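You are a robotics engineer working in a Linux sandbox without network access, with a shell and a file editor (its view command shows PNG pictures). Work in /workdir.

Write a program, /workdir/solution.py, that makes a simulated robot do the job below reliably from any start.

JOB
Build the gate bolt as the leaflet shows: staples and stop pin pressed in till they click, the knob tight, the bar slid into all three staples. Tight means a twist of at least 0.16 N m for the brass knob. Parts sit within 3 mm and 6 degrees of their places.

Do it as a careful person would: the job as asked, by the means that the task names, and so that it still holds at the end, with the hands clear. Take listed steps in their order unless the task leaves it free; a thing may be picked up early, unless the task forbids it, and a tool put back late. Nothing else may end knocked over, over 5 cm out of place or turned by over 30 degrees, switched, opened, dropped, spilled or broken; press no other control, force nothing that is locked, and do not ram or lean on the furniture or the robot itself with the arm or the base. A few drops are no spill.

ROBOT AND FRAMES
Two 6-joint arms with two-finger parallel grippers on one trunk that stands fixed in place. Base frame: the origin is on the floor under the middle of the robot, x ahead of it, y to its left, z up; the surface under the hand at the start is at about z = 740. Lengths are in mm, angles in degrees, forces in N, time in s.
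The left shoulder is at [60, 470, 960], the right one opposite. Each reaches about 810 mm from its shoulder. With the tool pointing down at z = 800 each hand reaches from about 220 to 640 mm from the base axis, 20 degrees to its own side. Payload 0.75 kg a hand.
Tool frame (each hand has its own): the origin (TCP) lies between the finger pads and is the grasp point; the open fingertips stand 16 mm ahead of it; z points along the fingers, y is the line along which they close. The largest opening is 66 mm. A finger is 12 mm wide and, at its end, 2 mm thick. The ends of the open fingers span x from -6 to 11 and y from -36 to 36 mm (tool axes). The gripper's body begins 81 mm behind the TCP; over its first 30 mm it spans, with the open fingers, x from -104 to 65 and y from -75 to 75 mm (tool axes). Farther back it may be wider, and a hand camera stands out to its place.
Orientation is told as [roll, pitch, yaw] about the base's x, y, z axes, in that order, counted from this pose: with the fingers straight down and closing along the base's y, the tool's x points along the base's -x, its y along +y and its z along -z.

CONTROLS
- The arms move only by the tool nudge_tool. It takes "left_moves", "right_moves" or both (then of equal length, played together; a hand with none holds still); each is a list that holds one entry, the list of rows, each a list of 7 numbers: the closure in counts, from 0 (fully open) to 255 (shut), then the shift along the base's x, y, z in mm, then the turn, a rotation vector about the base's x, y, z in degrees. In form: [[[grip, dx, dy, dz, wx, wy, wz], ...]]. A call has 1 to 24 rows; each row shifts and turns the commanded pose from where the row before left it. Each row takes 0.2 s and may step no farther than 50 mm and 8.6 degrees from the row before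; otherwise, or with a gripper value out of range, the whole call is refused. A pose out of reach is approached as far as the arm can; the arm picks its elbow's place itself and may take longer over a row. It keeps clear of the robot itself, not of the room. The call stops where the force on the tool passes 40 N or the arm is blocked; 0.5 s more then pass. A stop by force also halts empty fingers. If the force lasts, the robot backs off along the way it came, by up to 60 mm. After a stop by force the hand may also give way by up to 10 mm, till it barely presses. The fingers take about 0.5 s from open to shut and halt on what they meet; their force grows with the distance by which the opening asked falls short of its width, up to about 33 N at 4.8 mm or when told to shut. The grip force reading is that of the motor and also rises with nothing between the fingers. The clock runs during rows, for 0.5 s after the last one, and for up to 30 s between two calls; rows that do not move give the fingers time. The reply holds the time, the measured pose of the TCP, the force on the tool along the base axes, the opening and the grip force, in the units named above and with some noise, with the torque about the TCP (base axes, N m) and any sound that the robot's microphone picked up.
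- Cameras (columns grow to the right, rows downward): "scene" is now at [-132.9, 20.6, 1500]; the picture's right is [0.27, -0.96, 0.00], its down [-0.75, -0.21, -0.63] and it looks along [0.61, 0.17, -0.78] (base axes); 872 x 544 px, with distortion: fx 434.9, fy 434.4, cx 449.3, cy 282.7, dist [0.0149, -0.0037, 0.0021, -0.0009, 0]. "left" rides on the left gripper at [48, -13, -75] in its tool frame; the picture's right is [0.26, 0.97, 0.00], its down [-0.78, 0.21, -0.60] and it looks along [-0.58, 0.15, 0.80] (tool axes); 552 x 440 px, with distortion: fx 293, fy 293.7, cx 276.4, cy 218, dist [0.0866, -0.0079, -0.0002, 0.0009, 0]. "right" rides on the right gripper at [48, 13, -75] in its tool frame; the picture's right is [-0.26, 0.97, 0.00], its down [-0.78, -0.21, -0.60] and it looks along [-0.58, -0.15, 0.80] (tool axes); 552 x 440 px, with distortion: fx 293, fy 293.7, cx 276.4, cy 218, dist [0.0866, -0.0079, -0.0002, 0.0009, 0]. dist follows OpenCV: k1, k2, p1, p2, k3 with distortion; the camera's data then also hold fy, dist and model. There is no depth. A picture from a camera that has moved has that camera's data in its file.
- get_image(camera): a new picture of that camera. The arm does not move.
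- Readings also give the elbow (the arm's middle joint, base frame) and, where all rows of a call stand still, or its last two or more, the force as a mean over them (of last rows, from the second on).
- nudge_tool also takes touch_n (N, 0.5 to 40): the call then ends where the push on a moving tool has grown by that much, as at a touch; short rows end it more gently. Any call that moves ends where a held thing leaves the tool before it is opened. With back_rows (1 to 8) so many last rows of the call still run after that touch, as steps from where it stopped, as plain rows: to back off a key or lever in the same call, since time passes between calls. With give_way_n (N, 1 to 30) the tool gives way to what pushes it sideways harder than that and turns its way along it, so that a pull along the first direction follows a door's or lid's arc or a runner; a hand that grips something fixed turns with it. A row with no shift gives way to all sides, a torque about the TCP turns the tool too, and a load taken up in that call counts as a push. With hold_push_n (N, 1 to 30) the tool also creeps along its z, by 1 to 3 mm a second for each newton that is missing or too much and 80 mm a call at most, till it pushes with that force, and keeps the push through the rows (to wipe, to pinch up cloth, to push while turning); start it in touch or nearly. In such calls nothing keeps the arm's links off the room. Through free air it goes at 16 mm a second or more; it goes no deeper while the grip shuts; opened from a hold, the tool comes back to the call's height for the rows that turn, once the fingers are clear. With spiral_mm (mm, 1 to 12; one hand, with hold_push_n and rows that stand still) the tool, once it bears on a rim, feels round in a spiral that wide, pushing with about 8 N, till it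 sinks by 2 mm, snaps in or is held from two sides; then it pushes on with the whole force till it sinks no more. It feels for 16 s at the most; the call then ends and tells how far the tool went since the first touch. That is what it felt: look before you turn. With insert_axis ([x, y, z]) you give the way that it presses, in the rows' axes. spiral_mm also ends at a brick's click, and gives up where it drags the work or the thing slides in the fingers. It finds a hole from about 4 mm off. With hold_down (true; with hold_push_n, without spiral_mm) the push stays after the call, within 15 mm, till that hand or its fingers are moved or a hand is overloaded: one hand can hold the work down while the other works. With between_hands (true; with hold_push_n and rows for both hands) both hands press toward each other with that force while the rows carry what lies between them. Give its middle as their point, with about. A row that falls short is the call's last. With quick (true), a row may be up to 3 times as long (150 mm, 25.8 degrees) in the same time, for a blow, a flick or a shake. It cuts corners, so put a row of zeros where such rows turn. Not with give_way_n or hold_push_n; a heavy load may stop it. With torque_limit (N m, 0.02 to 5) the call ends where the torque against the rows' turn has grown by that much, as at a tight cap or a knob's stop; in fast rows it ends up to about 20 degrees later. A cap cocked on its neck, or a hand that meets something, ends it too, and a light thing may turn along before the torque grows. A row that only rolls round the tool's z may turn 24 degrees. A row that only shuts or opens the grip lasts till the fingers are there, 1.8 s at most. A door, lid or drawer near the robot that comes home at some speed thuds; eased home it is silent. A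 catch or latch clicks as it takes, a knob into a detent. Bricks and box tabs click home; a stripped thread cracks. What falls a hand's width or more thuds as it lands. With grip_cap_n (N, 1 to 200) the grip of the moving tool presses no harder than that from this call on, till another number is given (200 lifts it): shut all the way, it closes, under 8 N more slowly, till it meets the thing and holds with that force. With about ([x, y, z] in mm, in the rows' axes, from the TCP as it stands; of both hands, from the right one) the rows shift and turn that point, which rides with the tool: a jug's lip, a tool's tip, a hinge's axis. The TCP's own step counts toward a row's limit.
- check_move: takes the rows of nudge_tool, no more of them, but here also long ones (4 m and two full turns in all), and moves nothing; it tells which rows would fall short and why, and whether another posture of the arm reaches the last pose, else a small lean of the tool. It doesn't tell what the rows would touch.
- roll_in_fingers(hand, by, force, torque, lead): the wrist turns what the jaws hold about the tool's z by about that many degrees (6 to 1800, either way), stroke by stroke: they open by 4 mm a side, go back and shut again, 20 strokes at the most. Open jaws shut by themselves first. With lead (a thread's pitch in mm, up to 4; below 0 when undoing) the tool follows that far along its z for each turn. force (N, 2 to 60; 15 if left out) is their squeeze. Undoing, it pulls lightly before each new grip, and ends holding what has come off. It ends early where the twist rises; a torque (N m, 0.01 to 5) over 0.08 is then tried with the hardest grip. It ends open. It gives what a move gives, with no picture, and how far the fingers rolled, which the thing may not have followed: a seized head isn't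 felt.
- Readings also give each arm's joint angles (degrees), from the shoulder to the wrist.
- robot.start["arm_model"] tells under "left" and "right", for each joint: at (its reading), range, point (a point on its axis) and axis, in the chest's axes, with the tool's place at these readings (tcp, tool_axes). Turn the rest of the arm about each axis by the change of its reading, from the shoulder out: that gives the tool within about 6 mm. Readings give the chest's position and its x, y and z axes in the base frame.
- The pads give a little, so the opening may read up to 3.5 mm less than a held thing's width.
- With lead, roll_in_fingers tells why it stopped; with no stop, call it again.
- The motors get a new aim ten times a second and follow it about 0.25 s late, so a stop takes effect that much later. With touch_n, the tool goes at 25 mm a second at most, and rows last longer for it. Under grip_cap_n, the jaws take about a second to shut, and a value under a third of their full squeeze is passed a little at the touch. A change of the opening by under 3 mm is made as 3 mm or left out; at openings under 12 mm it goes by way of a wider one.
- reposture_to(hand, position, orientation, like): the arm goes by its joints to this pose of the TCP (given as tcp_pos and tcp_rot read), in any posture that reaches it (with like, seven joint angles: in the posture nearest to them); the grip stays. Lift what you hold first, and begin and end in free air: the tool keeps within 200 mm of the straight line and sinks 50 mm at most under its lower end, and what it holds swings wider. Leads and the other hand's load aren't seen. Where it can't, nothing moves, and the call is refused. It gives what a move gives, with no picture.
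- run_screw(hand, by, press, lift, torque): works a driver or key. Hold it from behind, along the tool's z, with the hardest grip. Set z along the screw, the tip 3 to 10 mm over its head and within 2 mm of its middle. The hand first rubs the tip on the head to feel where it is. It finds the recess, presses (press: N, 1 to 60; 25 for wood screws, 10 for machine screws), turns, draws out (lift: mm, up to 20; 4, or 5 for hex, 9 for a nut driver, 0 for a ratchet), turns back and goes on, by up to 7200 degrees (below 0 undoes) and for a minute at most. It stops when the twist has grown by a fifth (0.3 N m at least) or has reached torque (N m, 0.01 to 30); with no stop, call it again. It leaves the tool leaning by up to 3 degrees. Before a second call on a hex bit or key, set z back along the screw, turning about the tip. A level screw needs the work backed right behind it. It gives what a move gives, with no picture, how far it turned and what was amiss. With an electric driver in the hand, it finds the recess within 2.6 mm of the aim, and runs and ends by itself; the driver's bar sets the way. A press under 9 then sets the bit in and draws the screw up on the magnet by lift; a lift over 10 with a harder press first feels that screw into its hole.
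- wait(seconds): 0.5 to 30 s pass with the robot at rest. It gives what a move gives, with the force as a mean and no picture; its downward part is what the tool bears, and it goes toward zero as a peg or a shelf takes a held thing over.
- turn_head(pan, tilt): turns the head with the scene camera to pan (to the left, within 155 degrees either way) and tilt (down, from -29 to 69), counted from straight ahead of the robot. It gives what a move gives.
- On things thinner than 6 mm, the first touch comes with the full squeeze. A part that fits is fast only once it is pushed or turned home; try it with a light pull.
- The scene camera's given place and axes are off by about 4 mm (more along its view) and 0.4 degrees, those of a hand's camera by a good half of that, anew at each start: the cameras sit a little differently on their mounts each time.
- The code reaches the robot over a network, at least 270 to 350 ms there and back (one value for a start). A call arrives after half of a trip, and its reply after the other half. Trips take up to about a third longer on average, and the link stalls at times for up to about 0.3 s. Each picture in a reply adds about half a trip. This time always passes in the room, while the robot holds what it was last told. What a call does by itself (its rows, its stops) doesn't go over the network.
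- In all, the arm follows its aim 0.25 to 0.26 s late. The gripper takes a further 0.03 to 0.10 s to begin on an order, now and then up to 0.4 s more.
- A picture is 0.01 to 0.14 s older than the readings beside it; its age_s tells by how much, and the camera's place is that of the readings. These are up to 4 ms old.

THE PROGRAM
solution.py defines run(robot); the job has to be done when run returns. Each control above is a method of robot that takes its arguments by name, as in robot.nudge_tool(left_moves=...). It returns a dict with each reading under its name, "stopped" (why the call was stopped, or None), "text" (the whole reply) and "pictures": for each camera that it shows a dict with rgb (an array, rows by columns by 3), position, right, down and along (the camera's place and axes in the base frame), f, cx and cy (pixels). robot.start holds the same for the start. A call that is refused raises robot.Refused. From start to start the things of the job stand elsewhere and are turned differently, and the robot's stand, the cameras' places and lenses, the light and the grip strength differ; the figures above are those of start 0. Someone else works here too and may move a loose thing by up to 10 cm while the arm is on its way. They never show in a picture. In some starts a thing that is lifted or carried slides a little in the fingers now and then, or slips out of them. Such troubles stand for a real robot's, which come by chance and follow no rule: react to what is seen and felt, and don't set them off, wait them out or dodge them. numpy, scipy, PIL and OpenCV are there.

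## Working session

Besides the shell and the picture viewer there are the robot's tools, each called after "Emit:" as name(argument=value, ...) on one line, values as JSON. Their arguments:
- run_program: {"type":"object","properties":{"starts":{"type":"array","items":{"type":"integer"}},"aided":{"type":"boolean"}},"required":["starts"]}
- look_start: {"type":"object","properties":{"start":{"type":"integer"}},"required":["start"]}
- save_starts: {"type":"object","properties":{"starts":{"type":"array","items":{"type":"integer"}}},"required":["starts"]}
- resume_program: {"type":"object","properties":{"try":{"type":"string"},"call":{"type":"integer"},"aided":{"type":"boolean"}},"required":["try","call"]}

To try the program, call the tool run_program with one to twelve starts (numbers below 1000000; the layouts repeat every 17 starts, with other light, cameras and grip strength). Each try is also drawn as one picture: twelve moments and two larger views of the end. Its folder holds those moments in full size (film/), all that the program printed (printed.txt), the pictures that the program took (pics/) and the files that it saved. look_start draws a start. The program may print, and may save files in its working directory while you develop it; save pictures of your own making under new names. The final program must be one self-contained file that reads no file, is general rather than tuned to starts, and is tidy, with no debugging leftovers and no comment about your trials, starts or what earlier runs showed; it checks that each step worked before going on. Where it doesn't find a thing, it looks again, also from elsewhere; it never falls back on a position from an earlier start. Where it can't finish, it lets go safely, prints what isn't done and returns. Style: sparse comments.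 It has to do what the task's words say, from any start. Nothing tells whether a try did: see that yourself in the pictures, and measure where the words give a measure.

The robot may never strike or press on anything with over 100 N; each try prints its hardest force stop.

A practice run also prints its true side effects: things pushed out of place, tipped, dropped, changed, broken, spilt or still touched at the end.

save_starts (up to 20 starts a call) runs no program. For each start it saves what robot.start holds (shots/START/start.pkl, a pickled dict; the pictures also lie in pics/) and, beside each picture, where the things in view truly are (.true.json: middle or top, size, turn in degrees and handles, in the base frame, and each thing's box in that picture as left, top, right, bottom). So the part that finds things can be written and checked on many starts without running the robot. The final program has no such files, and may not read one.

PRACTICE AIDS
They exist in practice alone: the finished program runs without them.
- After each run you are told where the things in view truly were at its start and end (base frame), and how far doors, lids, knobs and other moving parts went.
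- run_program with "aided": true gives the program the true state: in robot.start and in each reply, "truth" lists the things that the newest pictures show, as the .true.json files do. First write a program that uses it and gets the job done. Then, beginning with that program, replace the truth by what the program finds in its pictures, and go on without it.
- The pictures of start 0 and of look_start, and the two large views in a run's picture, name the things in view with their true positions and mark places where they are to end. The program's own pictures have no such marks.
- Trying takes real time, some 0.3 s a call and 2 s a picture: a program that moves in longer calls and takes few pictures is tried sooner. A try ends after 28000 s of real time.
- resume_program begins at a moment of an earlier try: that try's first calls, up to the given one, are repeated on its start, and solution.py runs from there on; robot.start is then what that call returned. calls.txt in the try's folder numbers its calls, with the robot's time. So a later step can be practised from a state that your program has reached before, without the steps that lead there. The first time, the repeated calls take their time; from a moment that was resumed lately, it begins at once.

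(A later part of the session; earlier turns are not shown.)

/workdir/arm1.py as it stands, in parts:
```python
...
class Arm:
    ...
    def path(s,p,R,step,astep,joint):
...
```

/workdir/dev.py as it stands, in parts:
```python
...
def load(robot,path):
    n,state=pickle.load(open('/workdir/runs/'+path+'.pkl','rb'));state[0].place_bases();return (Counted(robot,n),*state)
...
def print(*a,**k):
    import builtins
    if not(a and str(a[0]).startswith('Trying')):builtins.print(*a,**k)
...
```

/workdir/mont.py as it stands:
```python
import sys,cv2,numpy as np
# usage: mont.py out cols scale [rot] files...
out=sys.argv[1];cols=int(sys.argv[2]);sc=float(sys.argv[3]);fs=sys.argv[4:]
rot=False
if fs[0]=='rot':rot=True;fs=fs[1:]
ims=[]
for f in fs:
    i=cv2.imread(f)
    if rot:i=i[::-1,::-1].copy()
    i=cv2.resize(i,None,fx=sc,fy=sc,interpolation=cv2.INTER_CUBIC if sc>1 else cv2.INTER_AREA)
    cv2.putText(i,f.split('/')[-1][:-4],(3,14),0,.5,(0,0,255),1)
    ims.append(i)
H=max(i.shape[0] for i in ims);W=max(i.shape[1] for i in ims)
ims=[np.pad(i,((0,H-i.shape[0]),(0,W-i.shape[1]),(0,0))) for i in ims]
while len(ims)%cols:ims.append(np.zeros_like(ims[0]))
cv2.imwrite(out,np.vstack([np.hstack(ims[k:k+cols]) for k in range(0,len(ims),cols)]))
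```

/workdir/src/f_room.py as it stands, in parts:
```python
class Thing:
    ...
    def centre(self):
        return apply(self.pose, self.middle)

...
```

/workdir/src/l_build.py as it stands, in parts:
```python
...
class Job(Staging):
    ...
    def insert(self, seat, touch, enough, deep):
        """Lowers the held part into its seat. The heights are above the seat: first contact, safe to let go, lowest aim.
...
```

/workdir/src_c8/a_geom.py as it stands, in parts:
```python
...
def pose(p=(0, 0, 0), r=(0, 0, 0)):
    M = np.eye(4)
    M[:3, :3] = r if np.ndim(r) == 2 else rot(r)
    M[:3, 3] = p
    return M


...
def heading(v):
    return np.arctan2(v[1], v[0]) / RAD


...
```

```bash
cd /workdir && cat dev.py && W=200 ./L 050_start55 'open_to|travel|send|settle|fit\[' | awk '/##### set_the_knob/{p=1} p' | head -150
```

```text
import sys,pickle,glob,time,json,os
for _f in sorted(glob.glob('/workdir/src/*.py')): exec(compile(open(_f).read(),_f,'exec'))
np.set_printoptions(precision=2,suppress=True,linewidth=170)
def log(*a):
    with open('log.txt','a') as f: print(*a,file=f)
def draw(v,shape,z=2,im=None,col=(0,0,255),M=np.eye(4)):
    if im is None:im=cv2.resize((255*(v.rgb[:,:,::-1]/255)**.75).astype(np.uint8),None,fx=z,fy=z,interpolation=cv2.INTER_CUBIC)
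    for u in v.outline(shape,M)[1]:cv2.circle(im,tuple(np.round(((u+.5)*z-.5)*8).astype(int)),5,col,-1,cv2.LINE_AA,3)
    return im
def cut(im,uv,z,w,h=None):
    h=h or w;return cv2.getRectSubPix(im,(w,h),(float(uv[0]*z),float(uv[1]*z)))
def sheet(ims,cols,out='/workdir/v/a.png'):
    ims=list(ims)
    H=max(i.shape[0] for i in ims);W=max(i.shape[1] for i in ims)
    ims=[np.pad(i,((0,H-i.shape[0]),(0,W-i.shape[1]),(0,0))) for i in ims]
    while len(ims)%cols:ims.append(np.zeros_like(ims[0]))
    cv2.imwrite(out,np.vstack([np.hstack(ims[k:k+cols]) for k in range(0,len(ims),cols)]))
def pack(v):
    return dict(rgb=v.rgb,position=v.told[:3,3],right=v.told[:3,0],down=v.told[:3,1],along=v.told[:3,2],f=v.K[0,0],fy=v.K[1,1],cx=v.K[0,2],cy=v.K[1,2],dist=v.dist,extra={k:getattr(v,k) for k in ('camera','state','eye','opening','tool','hidden') if hasattr(v,k)})
def unpack(p):
    v=View(p);v.__dict__.update(p.get('extra',{}));return v
def roughmask(v):
    m=((v.maps['steel']>.6)&(v.maps['light']<np.percentile(v.maps['light'],2)+1.1)).astype(np.uint8);t=np.zeros_like(m)
    for poly in ([(0,110),(180,110),(180,170),(20,440),(0,440)],[(320,195),(335,162),(380,165),(552,260),(552,440),(380,440)]):
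        p=np.array(poly)
        if v.camera=='right':p=p*[-1,1]+[552,0]
        cv2.fillPoly(t,[p],1)
    v.hidden=cv2.dilate(m&t,np.ones((7,7),np.uint8));return v
class Counted:
    def __init__(s,r,n=0):s.r=r;s.n=n;s.start=r.start;s.Refused=r.Refused
    def __getattr__(s,k):
        if k.startswith('__') or k in('r','truth','last'):raise AttributeError(k)
        f=getattr(s.r,k)
        def g(**a):
            s.n+=1;r=f(**a);s.last=r
            if isinstance(r,dict) and r.get('truth'):s.truth=r['truth']
            return r
        return g
    def __getstate__(s):return {'n':s.n}
    def __setstate__(s,d):s.__dict__.update(d)

KIND={'oak show board':BOARD,'back plate':BACK,'keeper plate':KEEPER,'slide bar':BAR,'guide staple':STAPLE,'brass knob':KNOB,'stop pin':PIN,'plate rest':REST,'staple rack':RACK}
NAME={'oak show board':'board','back plate':'back plate','keeper plate':'keeper plate','slide bar':'bar','guide staple':'staple','brass knob':'knob','stop pin':'pin','plate rest':'rest','staple rack':'rack'}
def from_truth(t):
    n=t['name'];c=np.array(t['centre'],float);Z=turn(z=t['yaw'])
    if n=='leaflet':return None
    if n in('guide staple','brass knob','stop pin'):M=pose(c)@Z@turn(y=90)@shift(z={'g':-1.1,'b':-12.8,'s':-5}[n[0]])
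    elif n=='oak show board':M=pose([c[0],c[1],768])@Z
    elif n=='slide bar':M=pose(c)@Z
    else:M=pose(c)@Z@shift(z=-t['size'][2]/2)
    return KINDS[NAME[n]].at(M)
def snap(a,name):
    v=a.look();pickle.dump(pack(v),open(f'view_{name}.pkl','wb'));return v
def show(a,tag=''):
    r=a.reply;h=a.hand
    log(tag,'tip',apply(a.tool,TIP),'F',np.array(r[h+'_wrist_force']),'M',np.array(r[h+'_moment']),'o',a.opening,'g',r[h+'_grasp_force'],'t',r['t'],'stop',r['stopped'])
def save(name,robot,*state):pickle.dump((robot.n,state),open(f'ck_{name}.pkl','wb'));log('ck',name,robot.n)
def tru(robot,name):
    return [(t['centre'],t['yaw'],t['tilt'],t['foot_top_z']) for t in robot.truth if name in t['name']]
def film(a,name,shapes=()):
    v=snap(a,name);im=draw(v,[],2)
    for s in shapes:im=draw(v,s,2,im)
    cv2.imwrite(f'f_{name}.png',im);return v

def best(a,cands):
    return max(cands,key=lambda c:min(a.ease(c[0]),25)-c[1])[0]
def sound(a):
    t=[l for l in a.reply['text'].split('\n') if not l.startswith(('left','right','chest','head','t:'))]
    if t:log('   TEXT',t)
def load(robot,path):
    n,state=pickle.load(open('/workdir/runs/'+path+'.pkl','rb'));state[0].place_bases();return (Counted(robot,n),*state)
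def resume_arm(robot,h,cal):
    a=Arm(robot,h,cal);a.grip=int(np.clip(255*(1-a.opening/65.9),0,255)) if robot.start[h+'_grasp_force']<10 else 255;return a

# ---- tracing
import traceback
_fit=fit;TR={'job_step':'','n':0,'depth':0,'fits':[],'job':None}
def fit(views,shape,guess,spread,reaches=NEAR,start=None):
    f=_fit(views,shape,guess,spread,reaches,start);TR['fits'].append((views,shape,guess,f));TR['fits']=TR['fits'][-200:];return f
def brief(x):
    if isinstance(x,Arm):return x.hand
    if isinstance(x,Thing):return x.name+str(np.round(x.centre).astype(int))
    if isinstance(x,Grip):return f'grip(z{np.round(x.pose[:3,2],2)},o{x.opening:.0f},w{x.weight:.2f})'
    if isinstance(x,np.ndarray) and x.shape==(4,4):return f'@{np.round(x[:3,3],1)}'
    if isinstance(x,np.ndarray):return str(np.round(x,1)) if x.size<8 else '[..]'
    if isinstance(x,list) and len(x)>4:return ''
    if isinstance(x,(tuple,list)):return '('+','.join(map(brief,x[:4]))+')'
    if isinstance(x,(float,np.floating)):return f'{x:.2f}'
    if isinstance(x,(int,str,bool,np.bool_)) or x is None:return str(x)
    return type(x).__name__
def traced(cls,name,pics=False,after=None):
    if not hasattr(cls,name):return
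    f=getattr(cls,name)
    def g(self,*a,**k):
        n0=self.robot.n;ind='  '*TR['depth'];t0=time.process_time()
        if pics:TR['fits']=[]
        if name=='see_board' and TR['depth']>0 and not pics:return f(self,*a,**k)
        if name in HEAD:log(f'{ind}{n0} > {name}',*map(brief,a))
        TR['depth']+=1;r=None
        try:
            r=f(self,*a,**k);return r
        except Trouble as e:
            r='!! '+str(e);raise
        finally:
            TR['depth']-=1;dt=time.process_time()-t0
            if self.robot.n>n0 or name not in('park','open_to'):log(f'{ind}{n0}-{self.robot.n} {name}',*([] if name in HEAD else map(brief,a)),'=>',brief(r),after(self,a,k) if after else '',f'cpu{dt:.1f}' if dt>1.5 else '')
            if pics and TR['fits']:
                by={}
                for x in TR['fits']:
                    key=(len(x[1]),id(x[0][0].rgb))
                    if key not in by or x[3].score>=by[key][3].score:by[key]=x
                ims={}
                for vs,sh,gs,ft in by.values():
                    log(f'{ind}    fit[{len(sh)}]x{len(TR["fits"])} s={ft.score:.2f} n={ft.count} d=',np.r_[ft.pose[:3,3]-gs[:3,3],rotvec(ft.pose[:3,:3]@gs[:3,:3].T)].round(1))
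                    for v in vs:ims[id(v.rgb)]=draw(v,sh,1.5,ims.get(id(v.rgb)),M=ft.pose)
                for j,im in enumerate(ims.values()):cv2.imwrite(f'f{self.robot.n:04d}_{name}{j}.jpg',im)
                pickle.dump([([pack(v) for v in vs],sh,gs,ft.pose) for vs,sh,gs,ft in by.values()],open(f'v{self.robot.n:04d}_{name}.pkl','wb'))
    g.__name__=name;setattr(cls,name,g)
HEAD=('pick','move','fetch','insert','press','put_down','pull','slide','recover','seek','make_room','turn_over','drag','tighten','let_go')
for _n in HEAD+('plan_move','park','turn_knob','unthread','choose_builder','calibrate'):traced(Job,_n)
for _n in('examine','confirm','sight','see_bar','see_knob','sight_mark','review','find_bore'):traced(Job,_n,True)
_sb=Job.see_board
def _sb2(job,*v):
    B=job.board.pose;_sb(job,*v);log('  '*TR['depth'],'see_board s=%.2f'%TR['fits'][-1][3].score,untwist(inv(B)@job.board.pose).round(1))
Job.see_board=_sb2
def _miss(a,ar,k):
    pt=k.get('point',next((x for x in ar[1:] if isinstance(x,np.ndarray)),TIP));return f"miss {a.miss(ar[0],pt).round(1)} F{a.reply[a.hand+'_wrist_force']}"
traced(Arm,'settle',after=_miss);traced(Arm,'creep',after=_miss);traced(Arm,'travel',after=lambda a,ar,k:f'q{a.q.round(0)} t{a.reply["t"]}')
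traced(Arm,'shove');traced(Arm,'open_to',after=lambda a,ar,k:f'o={a.opening}')
_read=Arm.read
def _r(a,reply):
    n=len(a.sounds);_read(a,reply)
    if a.sounds[n:] or reply.get('stopped'):log('      ***',a.robot.n,a.sounds[n:],reply.get('stopped'))
Arm.read=_r
def keep(job,name):
    pickle.dump(job,open(f'ck_{name}.pkl','wb'));log('=== ck',name,job.robot.n)
def restore(robot,path):
    job=pickle.load(open('/workdir/runs/'+path+'.pkl','rb'));job.robot.__init__(robot,job.robot.n)
    for t in job.things+job.lost+[a.part for a in(job.left,job.right) if a.part]:
        if t.name in KINDS and t.name not in WOOD:t.__dict__.update(KINDS[t.name].at(t.pose).__dict__)
    job.__dict__.setdefault('shunned',collections.deque(maxlen=4))
    job.__dict__.setdefault('surveyed',job.todo[0][0]!='find the board')
    for a in job.arms:
        if not hasattr(a,'field'):a.field=View(job.robot.get_image(camera=a.hand)['pictures'][a.hand]).seen_from(MOUNT[a.hand]).without(fingers(66),4)
    job.things=[ROBOT if t.name=='robot' else t for t in job.things]
    return job
def truth(job,*names):
    job.robot.get_image(camera='scene')
    log('TRUTH',[(t['name'],t['centre'],t['yaw'],t['tilt'],t['foot_top_z']) for t in job.robot.truth if any(n in t['name'] for n in names)])
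def one(job,name):return min((t for t in job.things if t.name==name),key=lambda t:-t.centre[1])
_send=Arm.send
def _s(a,aims,*ar,**k):
    r=_send(a,aims,*ar,**k)
    if TR['job_step']=='tighten_the_knob' and a.grip==255:log('         tw',a.robot.n,'q6 %.1f aim %.1f'%(a.q[5],a.aim[5]),a.reply[a.hand+'_moment'],a.reply[a.hand+'_wrist_force'],a.opening)
    if TR.get('verbose') or abs(a.aim-a.q).max()>7:log('       send',a.robot.n,len(aims),'aim',a.aim.round(1),'q',a.q.round(1),'raw',a.reply[a.hand+'_joint angles'],[l for l in a.reply['text'].split('\n') if not l.startswith(('left_','right_','chest','head','t:'))])
    return r
Arm.send=_s
def resync(a):
    q=a.q.copy();r=a.reply;h=a.hand
    a.read(a.robot.reposture_to(hand=h,position=r[h+'_tcp_pos'],orientation=r[h+'_tcp_rot'],like=r[h+'_joint angles']));a.aim=q;a.bias=a.aim-a.q;log('resync',a.bias)
def retry(job,f,n=3):
    for k in range(n):
        try:return f()
        except Trouble as e:
            log('TROUBLE',e)
            if k==n-1:raise
            for a in(job.left,job.right):
                if a.part:
                    if a.opening>3:raise
                    job.things.append(a.part);a.part=None
                if a.tip[2]<830:a.open_to(40);a.rise(40)

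class Enough(Exception):pass
_attempt=Job.attempt
def _att(job,step,*a):
    name=TR['job_step']=job.todo[0][0].replace(' ','_');log('\n#####',name,job.robot.n,'t',job.builder.reply['t'],'real',round(time.time()-TR.setdefault('t0',time.time())),'cpu',round(time.process_time()));keep(job,name)
    def st(*a):
        try:return step(*a)
        except Trouble as e:
            log('TROUBLE',job.robot.n,name,e);TR['troubles']=TR.get('troubles',0)+1
            if TR['troubles']>TR.get('patience',14) or job.robot.n>2000:raise Enough(str(e))
            raise
    return _attempt(job,st,*a)
Job.attempt=_att
def print(*a,**k):
    import builtins
    if not(a and str(a[0]).startswith('Trying')):builtins.print(*a,**k)
def final(job):
    r=job.robot.get_image(camera='scene')
    if r.get('truth'):
        b=[t for t in r['truth'] if 'board' in t['name']][0];B=pose((*b['centre'][:2],768),(0,0,b['yaw']))
        log('FINAL',[(NAME.get(t['name']),apply(inv(B),t['centre']).round(1).tolist(),t['tilt']) for t in r['truth'] if NAME.get(t['name']) not in(None,)+WOOD])
def go(robot,path=None,until=None):
    job=restore(robot,path) if path else Job(Counted(robot))
    if path:
        steps=list(job.steps());job.todo=[([s for s in steps if s[0]==t[0]]+[t])[0] for t in job.todo]
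    if until:job.todo=job.todo[:[s[0] for s in job.todo].index(until)+1]
    try:job.build();print('BUILT');log('BUILT')
    except (Trouble,Enough) as e:print('GAVE UP',job.todo[0][0],e);log('GAVE UP',e)
    except Exception:log(traceback.format_exc());print('CRASH',traceback.format_exc()[-300:])
    keep(job,'end');job.withdraw();final(job);return job
Job.g=lambda s:None
##### set_the_knob 677 t 1450.3 real 658 cpu 66
=== ck set_the_knob 677
677 > fetch knob[ 267 -249 753] 
  677-683 examine knob[ 267 -249 753] => knob[ 271 -251 753] 
  683 > move knob[ 271 -251 753] (grip(z[ 0.77 0. -0.64],o42,w1.00),grip(z[ 0.77 0. -0.64],o35,w0.80))
    683-683 plan_move knob[ 271 -251 753] (grip(z[ 0.77 0. -0.64],o42,w1.00),grip(z[ 0.77 0. -0.64],o35,w0.80)) () => (right,grip(z[1. 0. 0.],o56,w0.30),@[-12.8 0. 13. ],@[449. -66. 740.]) 
    683 > pick right knob[ 271 -251 753] grip(z[1. 0. 0.],o56,w0.30) @[-12.8 0. 13. ]
      686-686 confirm View knob[ 271 -251 753] 
      687-691 creep @[ 274.5 -250.9 767.5] => -0.08 miss [-0.7 -0.4 0.1 -0.2 0.1 -0.2] F[0.4, -1.0, -0.2] 
    683-695 pick 
    695 > put_down right @[449. -66. 740.]
      697-702 creep @[450.8 -62.9 765.9] => 0.66 miss [-0. 0.3 -0.8 -0.1 0. -0. ] F[-1.4, -2.8, -2.3] 
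    695-704 put_down 
  683-704 move => True 
  704-709 examine knob[449 -66 753] => knob[466 -35 753] 
  709 > move knob[466 -35 753] (grip(z[ 0.77 0. -0.64],o42,w1.00),grip(z[ 0.77 0. -0.64],o35,w0.80))
    709-709 plan_move knob[466 -35 753] (grip(z[ 0.77 0. -0.64],o42,w1.00),grip(z[ 0.77 0. -0.64],o35,w0.80)) () => (left,grip(z[ 0.81 0. -0.59],o31,w0.24),@[-12.8 0. 13. ],@[361. 88. 740.]) cpu1.8
    709 > pick left knob[466 -35 753] grip(z[ 0.81 0. -0.59],o31,w0.24) @[-12.8 0. 13. ]
      714-714 confirm View knob[467 -35 753] 
      716-720 creep @[469.9 -36.4 766.3] => -0.73 miss [-0.1 -1. 0.5 0.2 -0.5 -0.1] F[-4.2, 6.6, 0.4] 
      *** 722 [] stopped in row 5 (left hand): the held thing left the tool; the commanded pose is now the measured one
    709-722 pick => !! the left arm was stopped: stopped in row 5 (left hand): the held thing left the tool; the commanded pose is now the measured one 
  709-722 move => !! the left arm was stopped: stopped in row 5 (left hand): the held thing left the tool; the commanded pose is now the measured one cpu2.5
677-722 fetch => !! the left arm was stopped: stopped in row 5 (left hand): the held thing left the tool; the commanded pose is now the measured one cpu5.7
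TROUBLE 722 set_the_knob the left arm was stopped: stopped in row 5 (left hand): the held thing left the tool; the commanded pose is now the measured one
722 > recover
  722 > let_go left
  722-724 let_go 
  724 > let_go right
  724-725 let_go 
  725-728 review 
  728 > seek
    730-734 examine knob[469 -32 753] => knob[469 -32 754] 
  728-734 seek 
722-734 recover 
734 > fetch knob[469 -32 754] 
  734-738 examine knob[469 -32 754] => knob[469 -32 754] 
  738 > move knob[469 -32 754] (grip(z[ 0.77 0. -0.64],o42,w1.00),grip(z[ 0.77 0. -0.64],o35,w0.80))
    738-738 plan_move knob[469 -32 754] (grip(z[ 0.77 0. -0.64],o42,w1.00),grip(z[ 0.77 0. -0.64],o35,w0.80)) () => (right,grip(z[ 0.98 0. -0.21],o42,w0.83),@[-12.8 0. 13. ],@[471. -66. 740.]) 
    738 > pick right knob[469 -32 754] grip(z[ 0.98 0. -0.21],o42,w0.83) @[-12.8 0. 13. ]
      741-741 confirm View knob[469 -33 754] 
      742-747 creep @[461.6 -30.3 765.1] => -1.93 miss [ 0.1 -0.6 2.9 -0.4 0.8 -0.3] F[8.9, 13.1, -2.1] 
    738-754 pick 
    754 > put_down right @[471. -66. 740.]
      756-764 creep @[463.6 -61.7 762.5] => 1.00 miss [-0.8 -1.8 -1. -0.1 0.7 -0.1] F[5.8, 6.4, 1.1] 
    754-766 put_down 
  738-766 move => True 
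  766-771 examine knob[471 -66 753] => knob[474 -58 754] 
  771 > move knob[474 -58 754] (grip(z[ 0.77 0. -0.64],o42,w1.00),grip(z[ 0.77 0. -0.64],o35,w0.80))
    771-771 plan_move knob[474 -58 754] (grip(z[ 0.77 0. -0.64],o42,w1.00),grip(z[ 0.77 0. -0.64],o35,w0.80)) () => (right,grip(z[ 0.98 0. -0.21],o42,w0.83),@[-12.8 0. 13. ],@[471. -66. 740.]) 
    771 > pick right knob[474 -58 754] grip(z[ 0.98 0. -0.21],o42,w0.83) @[-12.8 0. 13. ]
      775-775 confirm View knob[474 -58 754] 
      777-782 creep @[458.8 -56.3 763.1] => -0.52 miss [-0. 0.5 0.5 -0.2 0.2 -0. ] F[0.8, 1.5, -0.7] 
    771-784 pick 
    784 > put_down right @[471. -66. 740.]
      786-791 creep @[458. -58.5 761.7] => 0.62 miss [ 0.1 -0.4 -0.6 -0.1 0.3 0.1] F[-6.2, -7.5, -0.7] 
    784-793 put_down 
  771-793 move => True 
  793-798 examine knob[471 -66 753] 
  798 > seek
    800-804 examine knob[469 -70 753] => knob[469 -69 753] 
  798-804 seek 
  804 > pick left knob[469 -69 753] grip(z[ 0.77 0. -0.64],o42,w1.00) @[-12.8 0. 13. ]
    810-810 confirm View knob[469 -71 753] 
    812-817 creep @[456.5 -57.3 761.7] => -0.83 miss [ 1.6 -0.3 0.7 0.2 -0.4 -0. ] F[-2.3, 3.3, -0.2] 
  804-821 pick 
734-821 fetch => @[ 1.3 -0.5 17. ] cpu5.7
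821 > insert @[ 1.3 -0.5 17. ] 7 6.30 3
     see_board s=0.93 [ 0.3 0.1 0. -0. -0. -0. ]
  824-825 sight 
  827-832 creep @[481.9 164.3 820.1] [26.4 0.3 29.6] => -0.74 miss [-0. 0.4 0.7 -0.1 -0.2 -0.1] F[-4.1, 1.5, 0.0] 
821-832 insert 
834-840 see_knob knob[482 156 790] => -7.71 

##### tighten_the_knob 840 t 1783.0 real 790 cpu 80
=== ck tighten_the_knob 840
840 > tighten
         tw 848 q6 155.2 aim 153.2 [0.19, 0.16, 0.0] [9.7, -6.2, 2.2] 26.9
         tw 849 q6 155.2 aim 153.2 [-0.02, -0.09, 0.0] [2.1, -2.3, 4.0] 26.9
         tw 850 q6 80.1 aim 77.2 [-0.02, 0.07, 0.11] [0.5, -1.3, 3.8] 26.6
         tw 851 q6 1.8 aim 1.2 [-0.1, -0.14, 0.08] [-0.5, -0.7, 2.6] 26.6
         tw 852 q6 -76.0 aim -74.8 [0.1, 0.06, 0.07] [-8.0, 4.5, 2.5] 26.6
         tw 853 q6 -150.1 aim -150.8 [0.1, 0.1, 0.08] [-6.5, 5.1, 3.7] 26.6
         tw 854 q6 -157.7 aim -158.8 [-0.08, -0.02, 0.13] [-9.9, 7.3, 3.3] 26.6
  849-854 turn_knob [-0. -0. -0. -0. -0. -1.] 0.10 => 0 
      *** 856 ['heard: thud'] None
         tw 865 q6 155.4 aim 153.1 [-0.04, 0.06, 0.11] [1.0, -0.8, -0.6] 0.0
840-865 tighten => !! the grip on the knob failed cpu2.1
TROUBLE 865 tighten_the_knob the grip on the knob failed
865 > recover
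  865 > let_go left
         tw 866 q6 155.4 aim 153.1 [-0.1, 0.03, 0.06] [0.6, -0.9, -2.0] 0.0
         tw 867 q6 155.2 aim 153.4 [-0.03, -0.06, 0.05] [-2.9, 1.9, -2.3] 0.0
  865-867 let_go 
  867 > let_go right
  867-868 let_go 
         tw 869 q6 -5.4 aim -7.0 [-0.05, -0.08, 0.05] [-0.1, -1.4, 0.8] 0.0
  868-870 review 
  870 > seek
  870-870 seek 
865-870 recover 
870 > tighten
         tw 878 q6 155.3 aim 153.0 [-0.06, -0.13, 0.05] [-3.7, 1.9, -1.3] 0.0
870-878 tighten => !! the grip on the knob failed 
TROUBLE 878 tighten_the_knob the grip on the knob failed
878 > recover
  878 > let_go left
         tw 879 q6 155.3 aim 153.0 [-0.04, -0.12, 0.05] [-4.4, 2.3, -1.6] 0.0
         tw 880 q6 155.3 aim 153.2 [0.06, 0.02, 0.03] [-0.2, 1.1, -1.7] 0.0
  878-880 let_go 
  880 > let_go right
  880-881 let_go 
         tw 882 q6 -5.9 aim -7.2 [0.07, -0.1, 0.05] [4.8, -1.0, 1.9] 0.0
  881-883 review 
  883 > seek
  883-883 seek 
878-883 recover 
883 > tighten
         tw 890 q6 155.4 aim 153.1 [-0.05, -0.12, 0.06] [0.4, 0.3, -1.8] 0.0
883-890 tighten => !! the grip on the knob failed 
TROUBLE 890 tighten_the_knob the grip on the knob failed
890 > recover
  890 > let_go left
         tw 891 q6 155.4 aim 153.1 [-0.05, -0.15, 0.08] [-0.4, -0.1, -3.0] 0.0
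         tw 892 q6 155.2 aim 153.3 [0.07, 0.1, 0.08] [2.4, -2.9, -0.6] 0.0
  890-892 let_go 
  892 > let_go right
  892-893 let_go 
         tw 894 q6 -5.4 aim -7.1 [-0.03, -0.01, 0.1] [-1.3, -2.3, 0.0] 0.0
  893-895 review 
  895 > seek
  895-895 seek 
890-895 recover 
895 > tighten
         tw 904 q6 155.2 aim 153.0 [-0.03, -0.16, -0.02] [1.6, -1.8, -2.1] 0.0
895-904 tighten => !! the grip on the knob failed 
TROUBLE 904 tighten_the_knob the grip on the knob failed
904 > recover
  904 > let_go left
         tw 905 q6 155.2 aim 153.0 [-0.04, -0.14, 0.0] [0.6, -1.2, -1.4] 0.0
         tw 906 q6 155.2 aim 153.2 [0.07, 0.07, 0.0] [1.1, -1.5, -2.2] 0.0
  904-906 let_go 
  906 > let_go right
  906-907 let_go 
         tw 908 q6 -5.5 aim -7.1 [0.08, -0.04, 0.05] [0.9, -0.9, 0.1] 0.0
  907-909 review 
  909 > seek
  909-909 seek 
904-909 recover 
909 > tighten
```

```bash
cd /workdir && W=200 ./L 050_start65 'open_to|travel|send|settle|fit\[' | awk '/##### lay_the_keeper/{p=1} p' | head -120; cat runs/050_start65/printed.txt | tail -30
```

```text
##### lay_the_keeper_plate_on_its_pegs 231 t 561.4 real 285 cpu 37
=== ck lay_the_keeper_plate_on_its_pegs 231
231 > fetch keeper plate[581 594 742] (@[102. 0. 0.],@[102. 0. 0.]) (@[102. 0. 0.],@[102. 0. 0.])
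  231-236 examine keeper plate[581 594 742] => keeper plate[582 593 742] 
  236 > pick left keeper plate[582 593 742] grip(z[ 0. 0. -1.],o66,w1.00) @[0. 0. 0.]
    239-239 confirm View keeper plate[582 594 742] 
    240-245 creep @[585.6 593.6 758. ] => -0.08 miss [1.8 0.8 1.3 0.3 0.4 0. ] F[10.7, 2.3, -2.0] 
      *** 251 [] stopped in row 6 (left hand): the held thing left the tool; the commanded pose is now the measured one
  236-251 pick => !! the left arm was stopped: stopped in row 6 (left hand): the held thing left the tool; the commanded pose is now the measured one 
231-251 fetch => !! the left arm was stopped: stopped in row 6 (left hand): the held thing left the tool; the commanded pose is now the measured one 
TROUBLE 251 lay_the_keeper_plate_on_its_pegs the left arm was stopped: stopped in row 6 (left hand): the held thing left the tool; the commanded pose is now the measured one
251 > recover
  251 > let_go left
  251-253 let_go 
  253 > let_go right
  253-254 let_go 
  254-256 review 
  256 > seek
  256-320 seek => !! the keeper plate is nowhere to be seen cpu6.0
251-320 recover => !! the keeper plate is nowhere to be seen cpu6.5
320 > recover
  320 > let_go left
  320-321 let_go 
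  321 > let_go right
  321-322 let_go 
  322-324 review 
  324 > seek
  324-387 seek => !! the keeper plate is nowhere to be seen cpu5.5
320-387 recover => !! the keeper plate is nowhere to be seen cpu6.0
387 > recover
  387 > let_go left
  387-388 let_go 
  388 > let_go right
  388-389 let_go 
  389-391 review 
  391 > seek
    405-409 examine keeper plate[768 269 742] 
  391-458 seek => !! the keeper plate is nowhere to be seen cpu6.0
387-458 recover => !! the keeper plate is nowhere to be seen cpu6.4
458 > recover
  458 > let_go left
  458-459 let_go 
  459 > let_go right
  459-460 let_go 
  460-462 review 
  462 > seek
  462-525 seek => !! the keeper plate is nowhere to be seen cpu5.3
458-525 recover => !! the keeper plate is nowhere to be seen cpu5.7
525 > recover
  525 > let_go left
  525-526 let_go 
  526 > let_go right
  526-527 let_go 
  527-529 review 
  529 > seek
  529-592 seek => !! the keeper plate is nowhere to be seen cpu5.1
525-592 recover => !! the keeper plate is nowhere to be seen cpu5.5
592 > recover
  592 > let_go left
  592-593 let_go 
  593 > let_go right
  593-594 let_go 
  594-596 review 
  596 > seek
  596-659 seek => !! the keeper plate is nowhere to be seen cpu5.2
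592-659 recover => !! the keeper plate is nowhere to be seen cpu5.6
659 > recover
  659 > let_go left
  659-660 let_go 
  660 > let_go right
  660-661 let_go 
  661-663 review 
  663 > seek
    677-681 examine keeper plate[768 269 742] 
  663-730 seek => !! the keeper plate is nowhere to be seen cpu5.7
659-730 recover => !! the keeper plate is nowhere to be seen cpu6.2
730 > recover
  730 > let_go left
  730-731 let_go 
  731 > let_go right
  731-732 let_go 
  732-734 review 
  734 > seek
  734-797 seek => !! the keeper plate is nowhere to be seen cpu5.3
730-797 recover => !! the keeper plate is nowhere to be seen cpu5.7
797 > recover
  797 > let_go left
  797-798 let_go 
  798 > let_go right
  798-799 let_go 
  799-801 review 
  801 > seek
  801-864 seek => !! the keeper plate is nowhere to be seen cpu6.2
797-864 recover => !! the keeper plate is nowhere to be seen cpu6.7
GAVE UP it went wrong too often
=== ck end 864
864 > let_go left
864-865 let_go 
865 > let_go right
865-866 let_go 
FINAL [('back plate', [-9.1, 0.2, 2.0], 0), ('keeper plate', [-216.9, 47.3, -26.0], 0), ('bar', [108.6, -151.1, -8.0], 22), ('staple', [670.8, 111.9, -21.0], 90), ('staple', [697.4, -157.8, -21.0], 90
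GAVE UP lay the keeper plate on its pegs it went wrong too often
```

```bash
cd /workdir && ls runs/050_start65 | head -80; ls runs/050_start65/pics | head -80; cat > /tmp/k.py <<'E'
import sys;sys.path.insert(0,'/workdir')
from dev import *
job=pickle.load(open('/workdir/runs/050_start65/ck_end.pkl','rb'))
for t in job.things+job.lost:print(t.name,t.centre.round(), round(heading(t.pose[:,0])))
print(job.table)
E
python3 /tmp/k.py
```

```text
calls.txt
ck_bring_the_board_within_reach.pkl
ck_choose_an_arm.pkl
ck_end.pkl
ck_find_the_board.pkl
ck_find_the_parts.pkl
ck_lay_the_back_plate_on_its_pegs.pkl
ck_lay_the_keeper_plate_on_its_pegs.pkl
f0006_sight_mark0.jpg
f0009_sight_mark0.jpg
f0011_sight_mark0.jpg
f0015_sight_mark0.jpg
f0018_sight_mark0.jpg
f0020_sight_mark0.jpg
f0023_sight_mark0.jpg
f0027_sight_mark0.jpg
f0029_sight_mark0.jpg
f0032_sight_mark0.jpg
f0034_sight_mark0.jpg
f0038_sight_mark0.jpg
f0042_sight_mark0.jpg
f0045_sight_mark0.jpg
f0048_sight_mark0.jpg
f0050_sight_mark0.jpg
f0058_examine0.jpg
f0058_examine1.jpg
f0066_examine0.jpg
f0066_examine1.jpg
f0070_examine0.jpg
f0070_examine1.jpg
f0080_examine0.jpg
f0080_examine1.jpg
f0085_examine0.jpg
f0085_examine1.jpg
f0088_confirm0.jpg
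f0130_sight_mark0.jpg
f0134_examine0.jpg
f0134_examine1.jpg
f0136_confirm0.jpg
f0180_sight_mark0.jpg
f0183_sight_mark0.jpg
f0186_sight_mark0.jpg
f0189_sight_mark0.jpg
f0192_sight_mark0.jpg
f0197_examine0.jpg
f0197_examine1.jpg
f0199_confirm0.jpg
f0214_sight0.jpg
f0231_examine0.jpg
f0231_examine1.jpg
f0236_examine0.jpg
f0236_examine1.jpg
f0239_confirm0.jpg
f0256_review0.jpg
f0324_review0.jpg
f0391_review0.jpg
f0409_examine0.jpg
f0409_examine1.jpg
f0462_review0.jpg
f0529_review0.jpg
f0596_review0.jpg
f0663_review0.jpg
f0681_examine0.jpg
f0681_examine1.jpg
f0734_review0.jpg
f0801_review0.jpg
film
film.png
log.txt
pics
printed.txt
solution.py
v0006_sight_mark.pkl
v0009_sight_mark.pkl
v0011_sight_mark.pkl
v0015_sight_mark.pkl
v0018_sight_mark.pkl
v0020_sight_mark.pkl
v0023_sight_mark.pkl
v0027_sight_mark.pkl
000_left.json
000_left.png
000_right.json
000_right.png
000_scene.json
000_scene.png
005_scene.json
005_scene.png
008_left.json
008_left.png
012_left.json
012_left.png
015_left.json
015_left.png
021_left.json
021_left.png
025_left.json
025_left.png
028_left.json
028_left.png
032_left.json
032_left.png
037_right.json
037_right.png
040_right.json
040_right.png
044_right.json
044_right.png
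047_right.json
047_right.png
053_right.json
053_right.png
059_right.json
059_right.png
063_right.json
063_right.png
067_right.json
067_right.png
070_scene.json
070_scene.png
072_right.json
072_right.png
075_right.json
075_right.png
077_right.json
077_right.png
080_right.json
080_right.png
082_right.json
082_right.png
085_right.json
085_right.png
087_right.json
087_right.png
089_right.json
089_right.png
092_right.json
092_right.png
094_right.json
094_right.png
096_scene.json
096_scene.png
098_right.json
098_right.png
100_right.json
100_right.png
103_right.json
103_right.png
105_right.json
105_right.png
109_left.json
109_left.png
111_left.json
111_left.png
115_left.json
115_left.png
137_left.json
137_left.png
163_left.json
163_left.png
robot [102.   0. 800.] 0
leaflet [770.  73. 878.] 13
board [517. 381. 759.] -95
rack [ 377. -278.  752.] -90
rest [368. 243. 747.] 96
bar [357. 289. 753.] 91
knob [ 433. -258.  753.] -119
pin [ 397. -116.  749.] 120
staple [ 300. -300.  747.] -165
staple [ 302. -142.  748.] 112
staple [ 571. -296.  747.] 170
keeper plate [584. 594. 742.] 0
[[ 850.  564.  740.]
 [ 418.  564.  740.]
 [ 282.  560.  740.]
 [ 274.  552.  740.]
 [ 266.  540.  740.]
 [ 262.  208.  740.]
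 [ 262. -416.  740.]
 [ 266. -572.  740.]
 [ 270. -580.  740.]
 [ 286. -596.  740.]
 [ 850. -596.  740.]]
```

```bash
cd /workdir && ls runs/050_start55/f08[23]* ; python3 mont.py v/a.png 2 0.9 runs/050_start55/f0825* runs/050_start55/f0840*
```

```text
runs/050_start55/f0825_sight0.jpg
```

View /workdir/v/a.png

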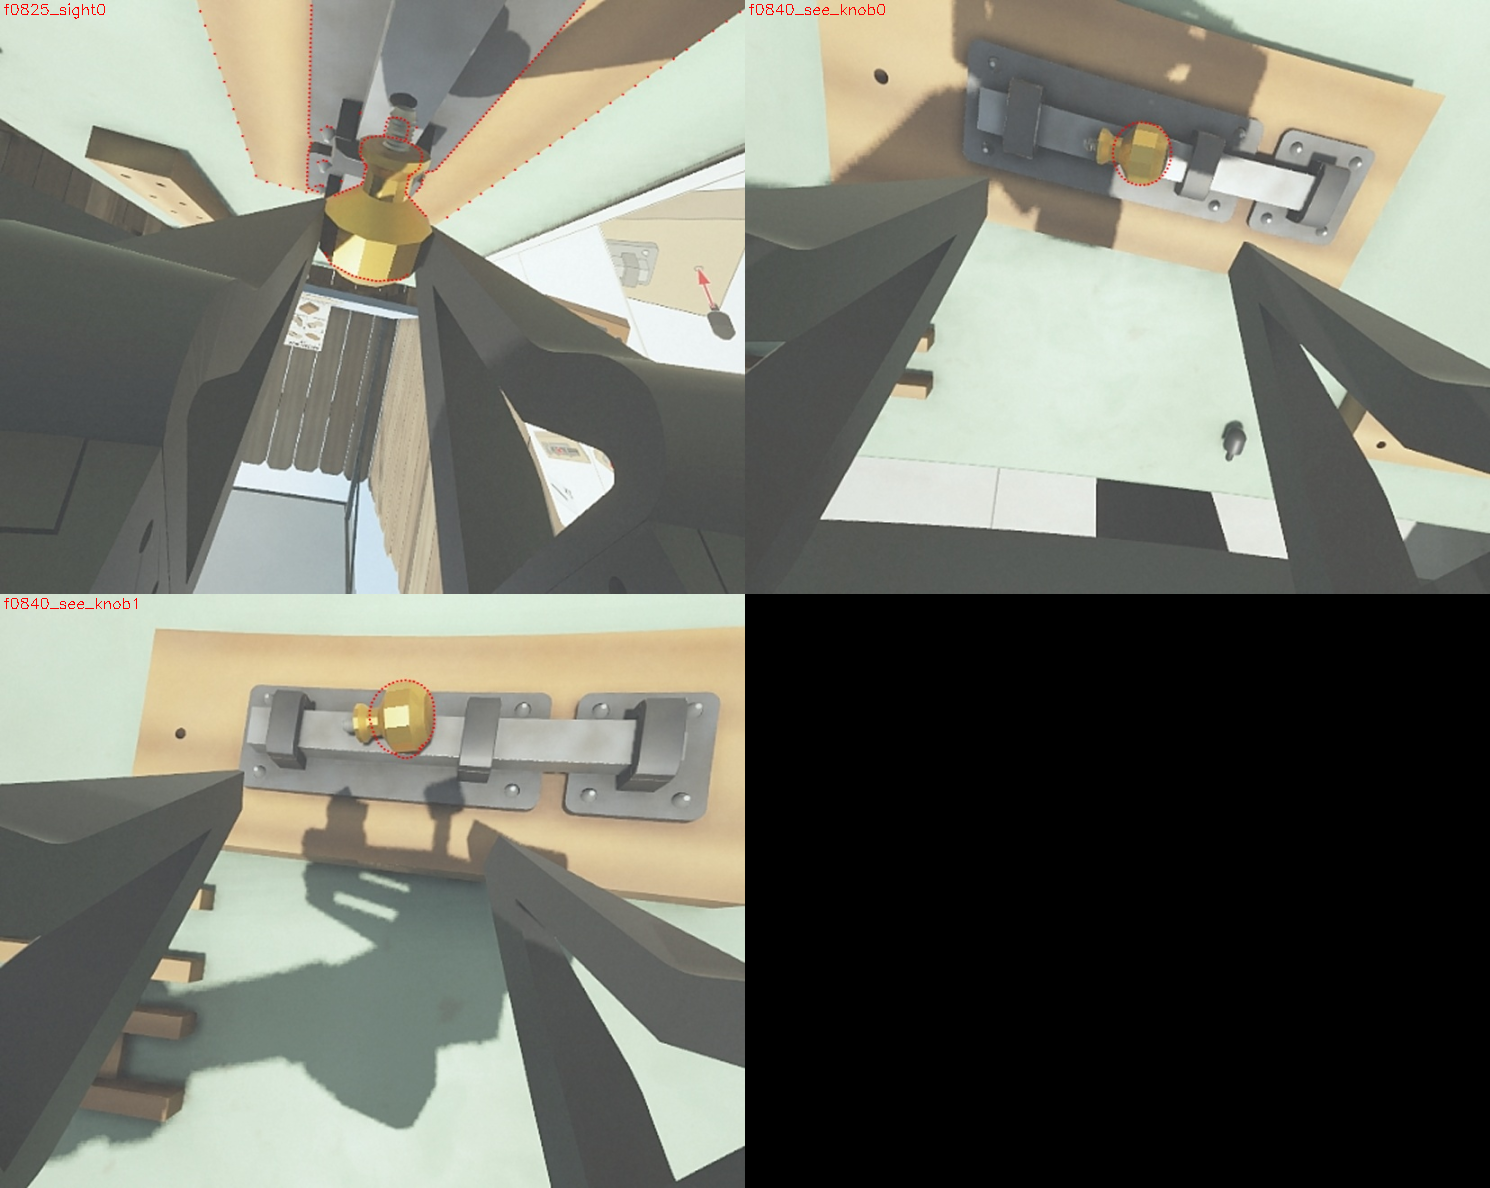

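```bash
cd /workdir && cat /tmp/h.py; grep -A12 '^821 > insert' runs/050_start55/log.txt | cut -c1-220; grep -B3 -A6 '834-840' runs/050_start55/log.txt | cut -c1-200; grep -h -A1 'see_knob' runs/050_start*/log.txt | grep -v '^--' | cut -c1-120
```

```text
import sys;sys.path.insert(0,'/workdir')
from dev import *
names={len(k.shape):n for n,k in KINDS.items()}
rows=[]
for f in sorted(glob.glob('/workdir/runs/04[04]_start*/v*_sight.pkl')):
    d=pickle.load(open(f,'rb'))
    vs,sh,gs,P=d[0];v=unpack(vs[0])
    name='bar' if sh[0][1]=='unseen' else 'knob' if sh[0][1]=='brass' else {4:'pin',3:'pin',2:'pin',5:'staple',9:'back',7:'keeper'}[len(sh)]
    tips=v.tool@pose(TIP);A=adjoint(pose(tips[:3,3]-gs[:3,3],tips[:3,:3]))
    f0=fit([v],sh,gs,A@np.diag([1.5,.4,1.5,1,3,1])**2@A.T)
    D=A@np.diag([2.5,.4,2.5,1,8,1])**2@A.T
    res=[]
    for a in (0,8,-8,16,-16):
        S=tips@turn(y=a)@inv(tips)@gs
        res.append(fit([v],sh,gs,D,NEAR,S))
    b=max(res,key=lambda r:r.score)
    rel=lambda M:untwist(inv(tips)@M@inv(gs)@tips)[[0,2,4]].round(1)
    rows.append((name,f.split('/')[-2][4:]+':'+f.split('/')[-1][1:5],round(f0.score,2),rel(f0.pose),round(b.score,2),rel(b.pose)))
for r in sorted(rows,key=lambda r:r[0]):
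    if r[2]<.62 or r[4]-r[2]>.06 or abs(r[5][2]-r[3][2])>4:print(*r)
for n in set(r[0] for r in rows):print(n,np.percentile([r[2] for r in rows if r[0]==n],(0,10,50,90)),np.percentile([r[4] for r in rows if r[0]==n],(0,10,50,90)),sum(r[0]==n for r in rows))
821 > insert @[ 1.3 -0.5 17. ] 7 6.30 3
  821-823 travel @[481.7 164.2 851.9]  => None q[  21.   34.   97.   55.   48. -108.] t1753.3 
  823-824 settle @[481.7 164.2 833.9] 2 3 => None miss [ 1.6 -0.   2.  -0.3 -0.1 -0. ] F[-3.9, 1.3, 0.6] 
     see_board s=0.93 [ 0.3  0.1  0.  -0.  -0.  -0. ]
  824-825 sight => None  
      fit[4]x6 s=0.46 n=95 d= [ 0.2  1.4 -0.6  3.3 -0.6 -0.1]
      fit[47]x6 s=0.93 n=154 d= [ 0.  -0.3  0.  -0.   0.  -0. ]
  825-827 settle @[481.9 164.3 827.1] 0.70 1.50 [26.4  0.3 29.6] => None miss [-0.1  0.1  0.9 -0.2  0.  -0.1] F[-4.9, 2.1, -1.0] 
  827-832 creep @[481.9 164.3 820.1] [26.4  0.3 29.6] => -0.74 miss [-0.   0.4  0.7 -0.1 -0.2 -0.1] F[-4.1, 1.5, 0.0] 
821-832 insert => None  
832-833 open_to 34.50 => None o=34.5 
  834-835 open_to 66 => None o=66.0 
  835-837 travel @[466.4 174.2 907.4]  => None q[  42.   26.   82.  -11.   60. -141.] t1779.6 
  834-835 open_to 66 => None o=66.0 
  835-837 travel @[466.4 174.2 907.4]  => None q[  42.   26.   82.  -11.   60. -141.] t1779.6 
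  838-839 travel @[417.3 145.5 887.1]  => None q[  61.   27.  101.  -57.   53. -101.] t1783.0 
834-840 see_knob knob[482 156 790] => -7.71  
    fit[4]x2 s=0.51 n=101 d= [ 0.3 -1.3 -7.7  0.1  0.5  0. ]

##### tighten_the_knob 840 t 1783.0 real 790 cpu 80
=== ck tighten_the_knob 840
840 > tighten
  840-841 open_to 44 => None o=44.0 
769-774 see_knob knob[531 276 804] => 5.55  
    fit[4]x2 s=0.87 n=102 d= [ 0.   0.3  5.6  0.2  0.8 -0. ]
  905-910 see_knob knob[532 278 798] => 0.39  
      fit[4]x2 s=0.91 n=95 d= [ 0.4  1.6 -4.6 -1.   0.4 -0. ]
919-924 see_knob knob[524 250 804] => 6.15  
    fit[4]x2 s=0.88 n=100 d= [ 0.2  0.5  6.1  0.1 -0.1  0. ]
  1059-1064 see_knob knob[524 250 798] => 0.67  
      fit[4]x2 s=0.94 n=97 d= [ 0.2  0.6 -4.3 -1.4  0.4  0. ]
684-690 see_knob knob[529 252 804] => 6.17  
    fit[4]x2 s=0.76 n=98 d= [-0.7  0.6  1.2 -0.6 -0.1 -0. ]
  805-810 see_knob knob[528 253 798] => 0.70  
      fit[4]x2 s=0.80 n=95 d= [-1.   1.6 -4.3 -1.6  0.3 -0. ]
834-840 see_knob knob[482 156 790] => -7.71  
    fit[4]x2 s=0.51 n=101 d= [ 0.3 -1.3 -7.7  0.1  0.5  0. ]
667-672 see_knob knob[493 166 803] => 4.89  
    fit[4]x2 s=0.98 n=104 d= [ 0.6  0.   4.9 -0.7 -0.5  0. ]
  784-789 see_knob knob[493 166 798] => -0.23  
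      fit[4]x2 s=0.88 n=95 d= [ 0.2  0.4 -5.2 -1.1  0.8 -0. ]
637-642 see_knob knob[446 184 803] => 5.11  
    fit[4]x2 s=0.75 n=103 d= [ 0.2 -0.1  0.1  0.6  1.5 -0. ]
  749-754 see_knob knob[446 184 798] => -0.03  
      fit[4]x2 s=0.90 n=95 d= [ 0.3 -0.5 -5.  -0.7  0.7  0. ]
657-662 see_knob knob[520 213 803] => 5.44  
    fit[4]x2 s=0.96 n=106 d= [ 0.7  2.5  0.4 -2.   0.2 -0. ]
  798-803 see_knob knob[520 214 798] => 0.16  
      fit[4]x2 s=0.90 n=98 d= [ 0.1  2.7 -4.8 -3.2  1.   0. ]
649-654 see_knob knob[422 126 803] => 5.80  
    fit[4]x2 s=0.95 n=104 d= [-0.6 -0.2  0.8 -0.5  0.2 -0. ]
  755-760 see_knob knob[421 126 798] => 0.11  
      fit[4]x2 s=0.94 n=99 d= [-1.  -0.7 -4.9 -1.   0.2 -0. ]
676-681 see_knob knob[526 265 804] => 5.64  
    fit[4]x2 s=0.88 n=106 d= [-0.3  0.5  0.6 -0.3  2.3 -0. ]
  842-847 see_knob knob[526 264 798] => 0.36  
      fit[4]x2 s=0.94 n=102 d= [ 0.4 -0.1 -4.6 -1.4 -0.1 -0. ]
682-687 see_knob knob[509 199 804] => 6.09  
    fit[4]x2 s=0.95 n=113 d= [-0.5 -0.5  1.1 -0.5  1.2  0. ]
  798-803 see_knob knob[509 199 798] => 0.04  
      fit[4]x2 s=0.94 n=103 d= [-0.4 -1.1  0.  -1.3  0.2  0. ]
856-861 see_knob knob[ 527 -334  804] => 6.30  
    fit[4]x2 s=0.91 n=108 d= [ 0.1 -1.   1.3  0.2 -0.4  0. ]
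  982-987 see_knob knob[ 527 -334  798] => 0.42  
      fit[4]x2 s=0.77 n=98 d= [-0.8 -0.7 -4.6  0.7  1.   0. ]
```

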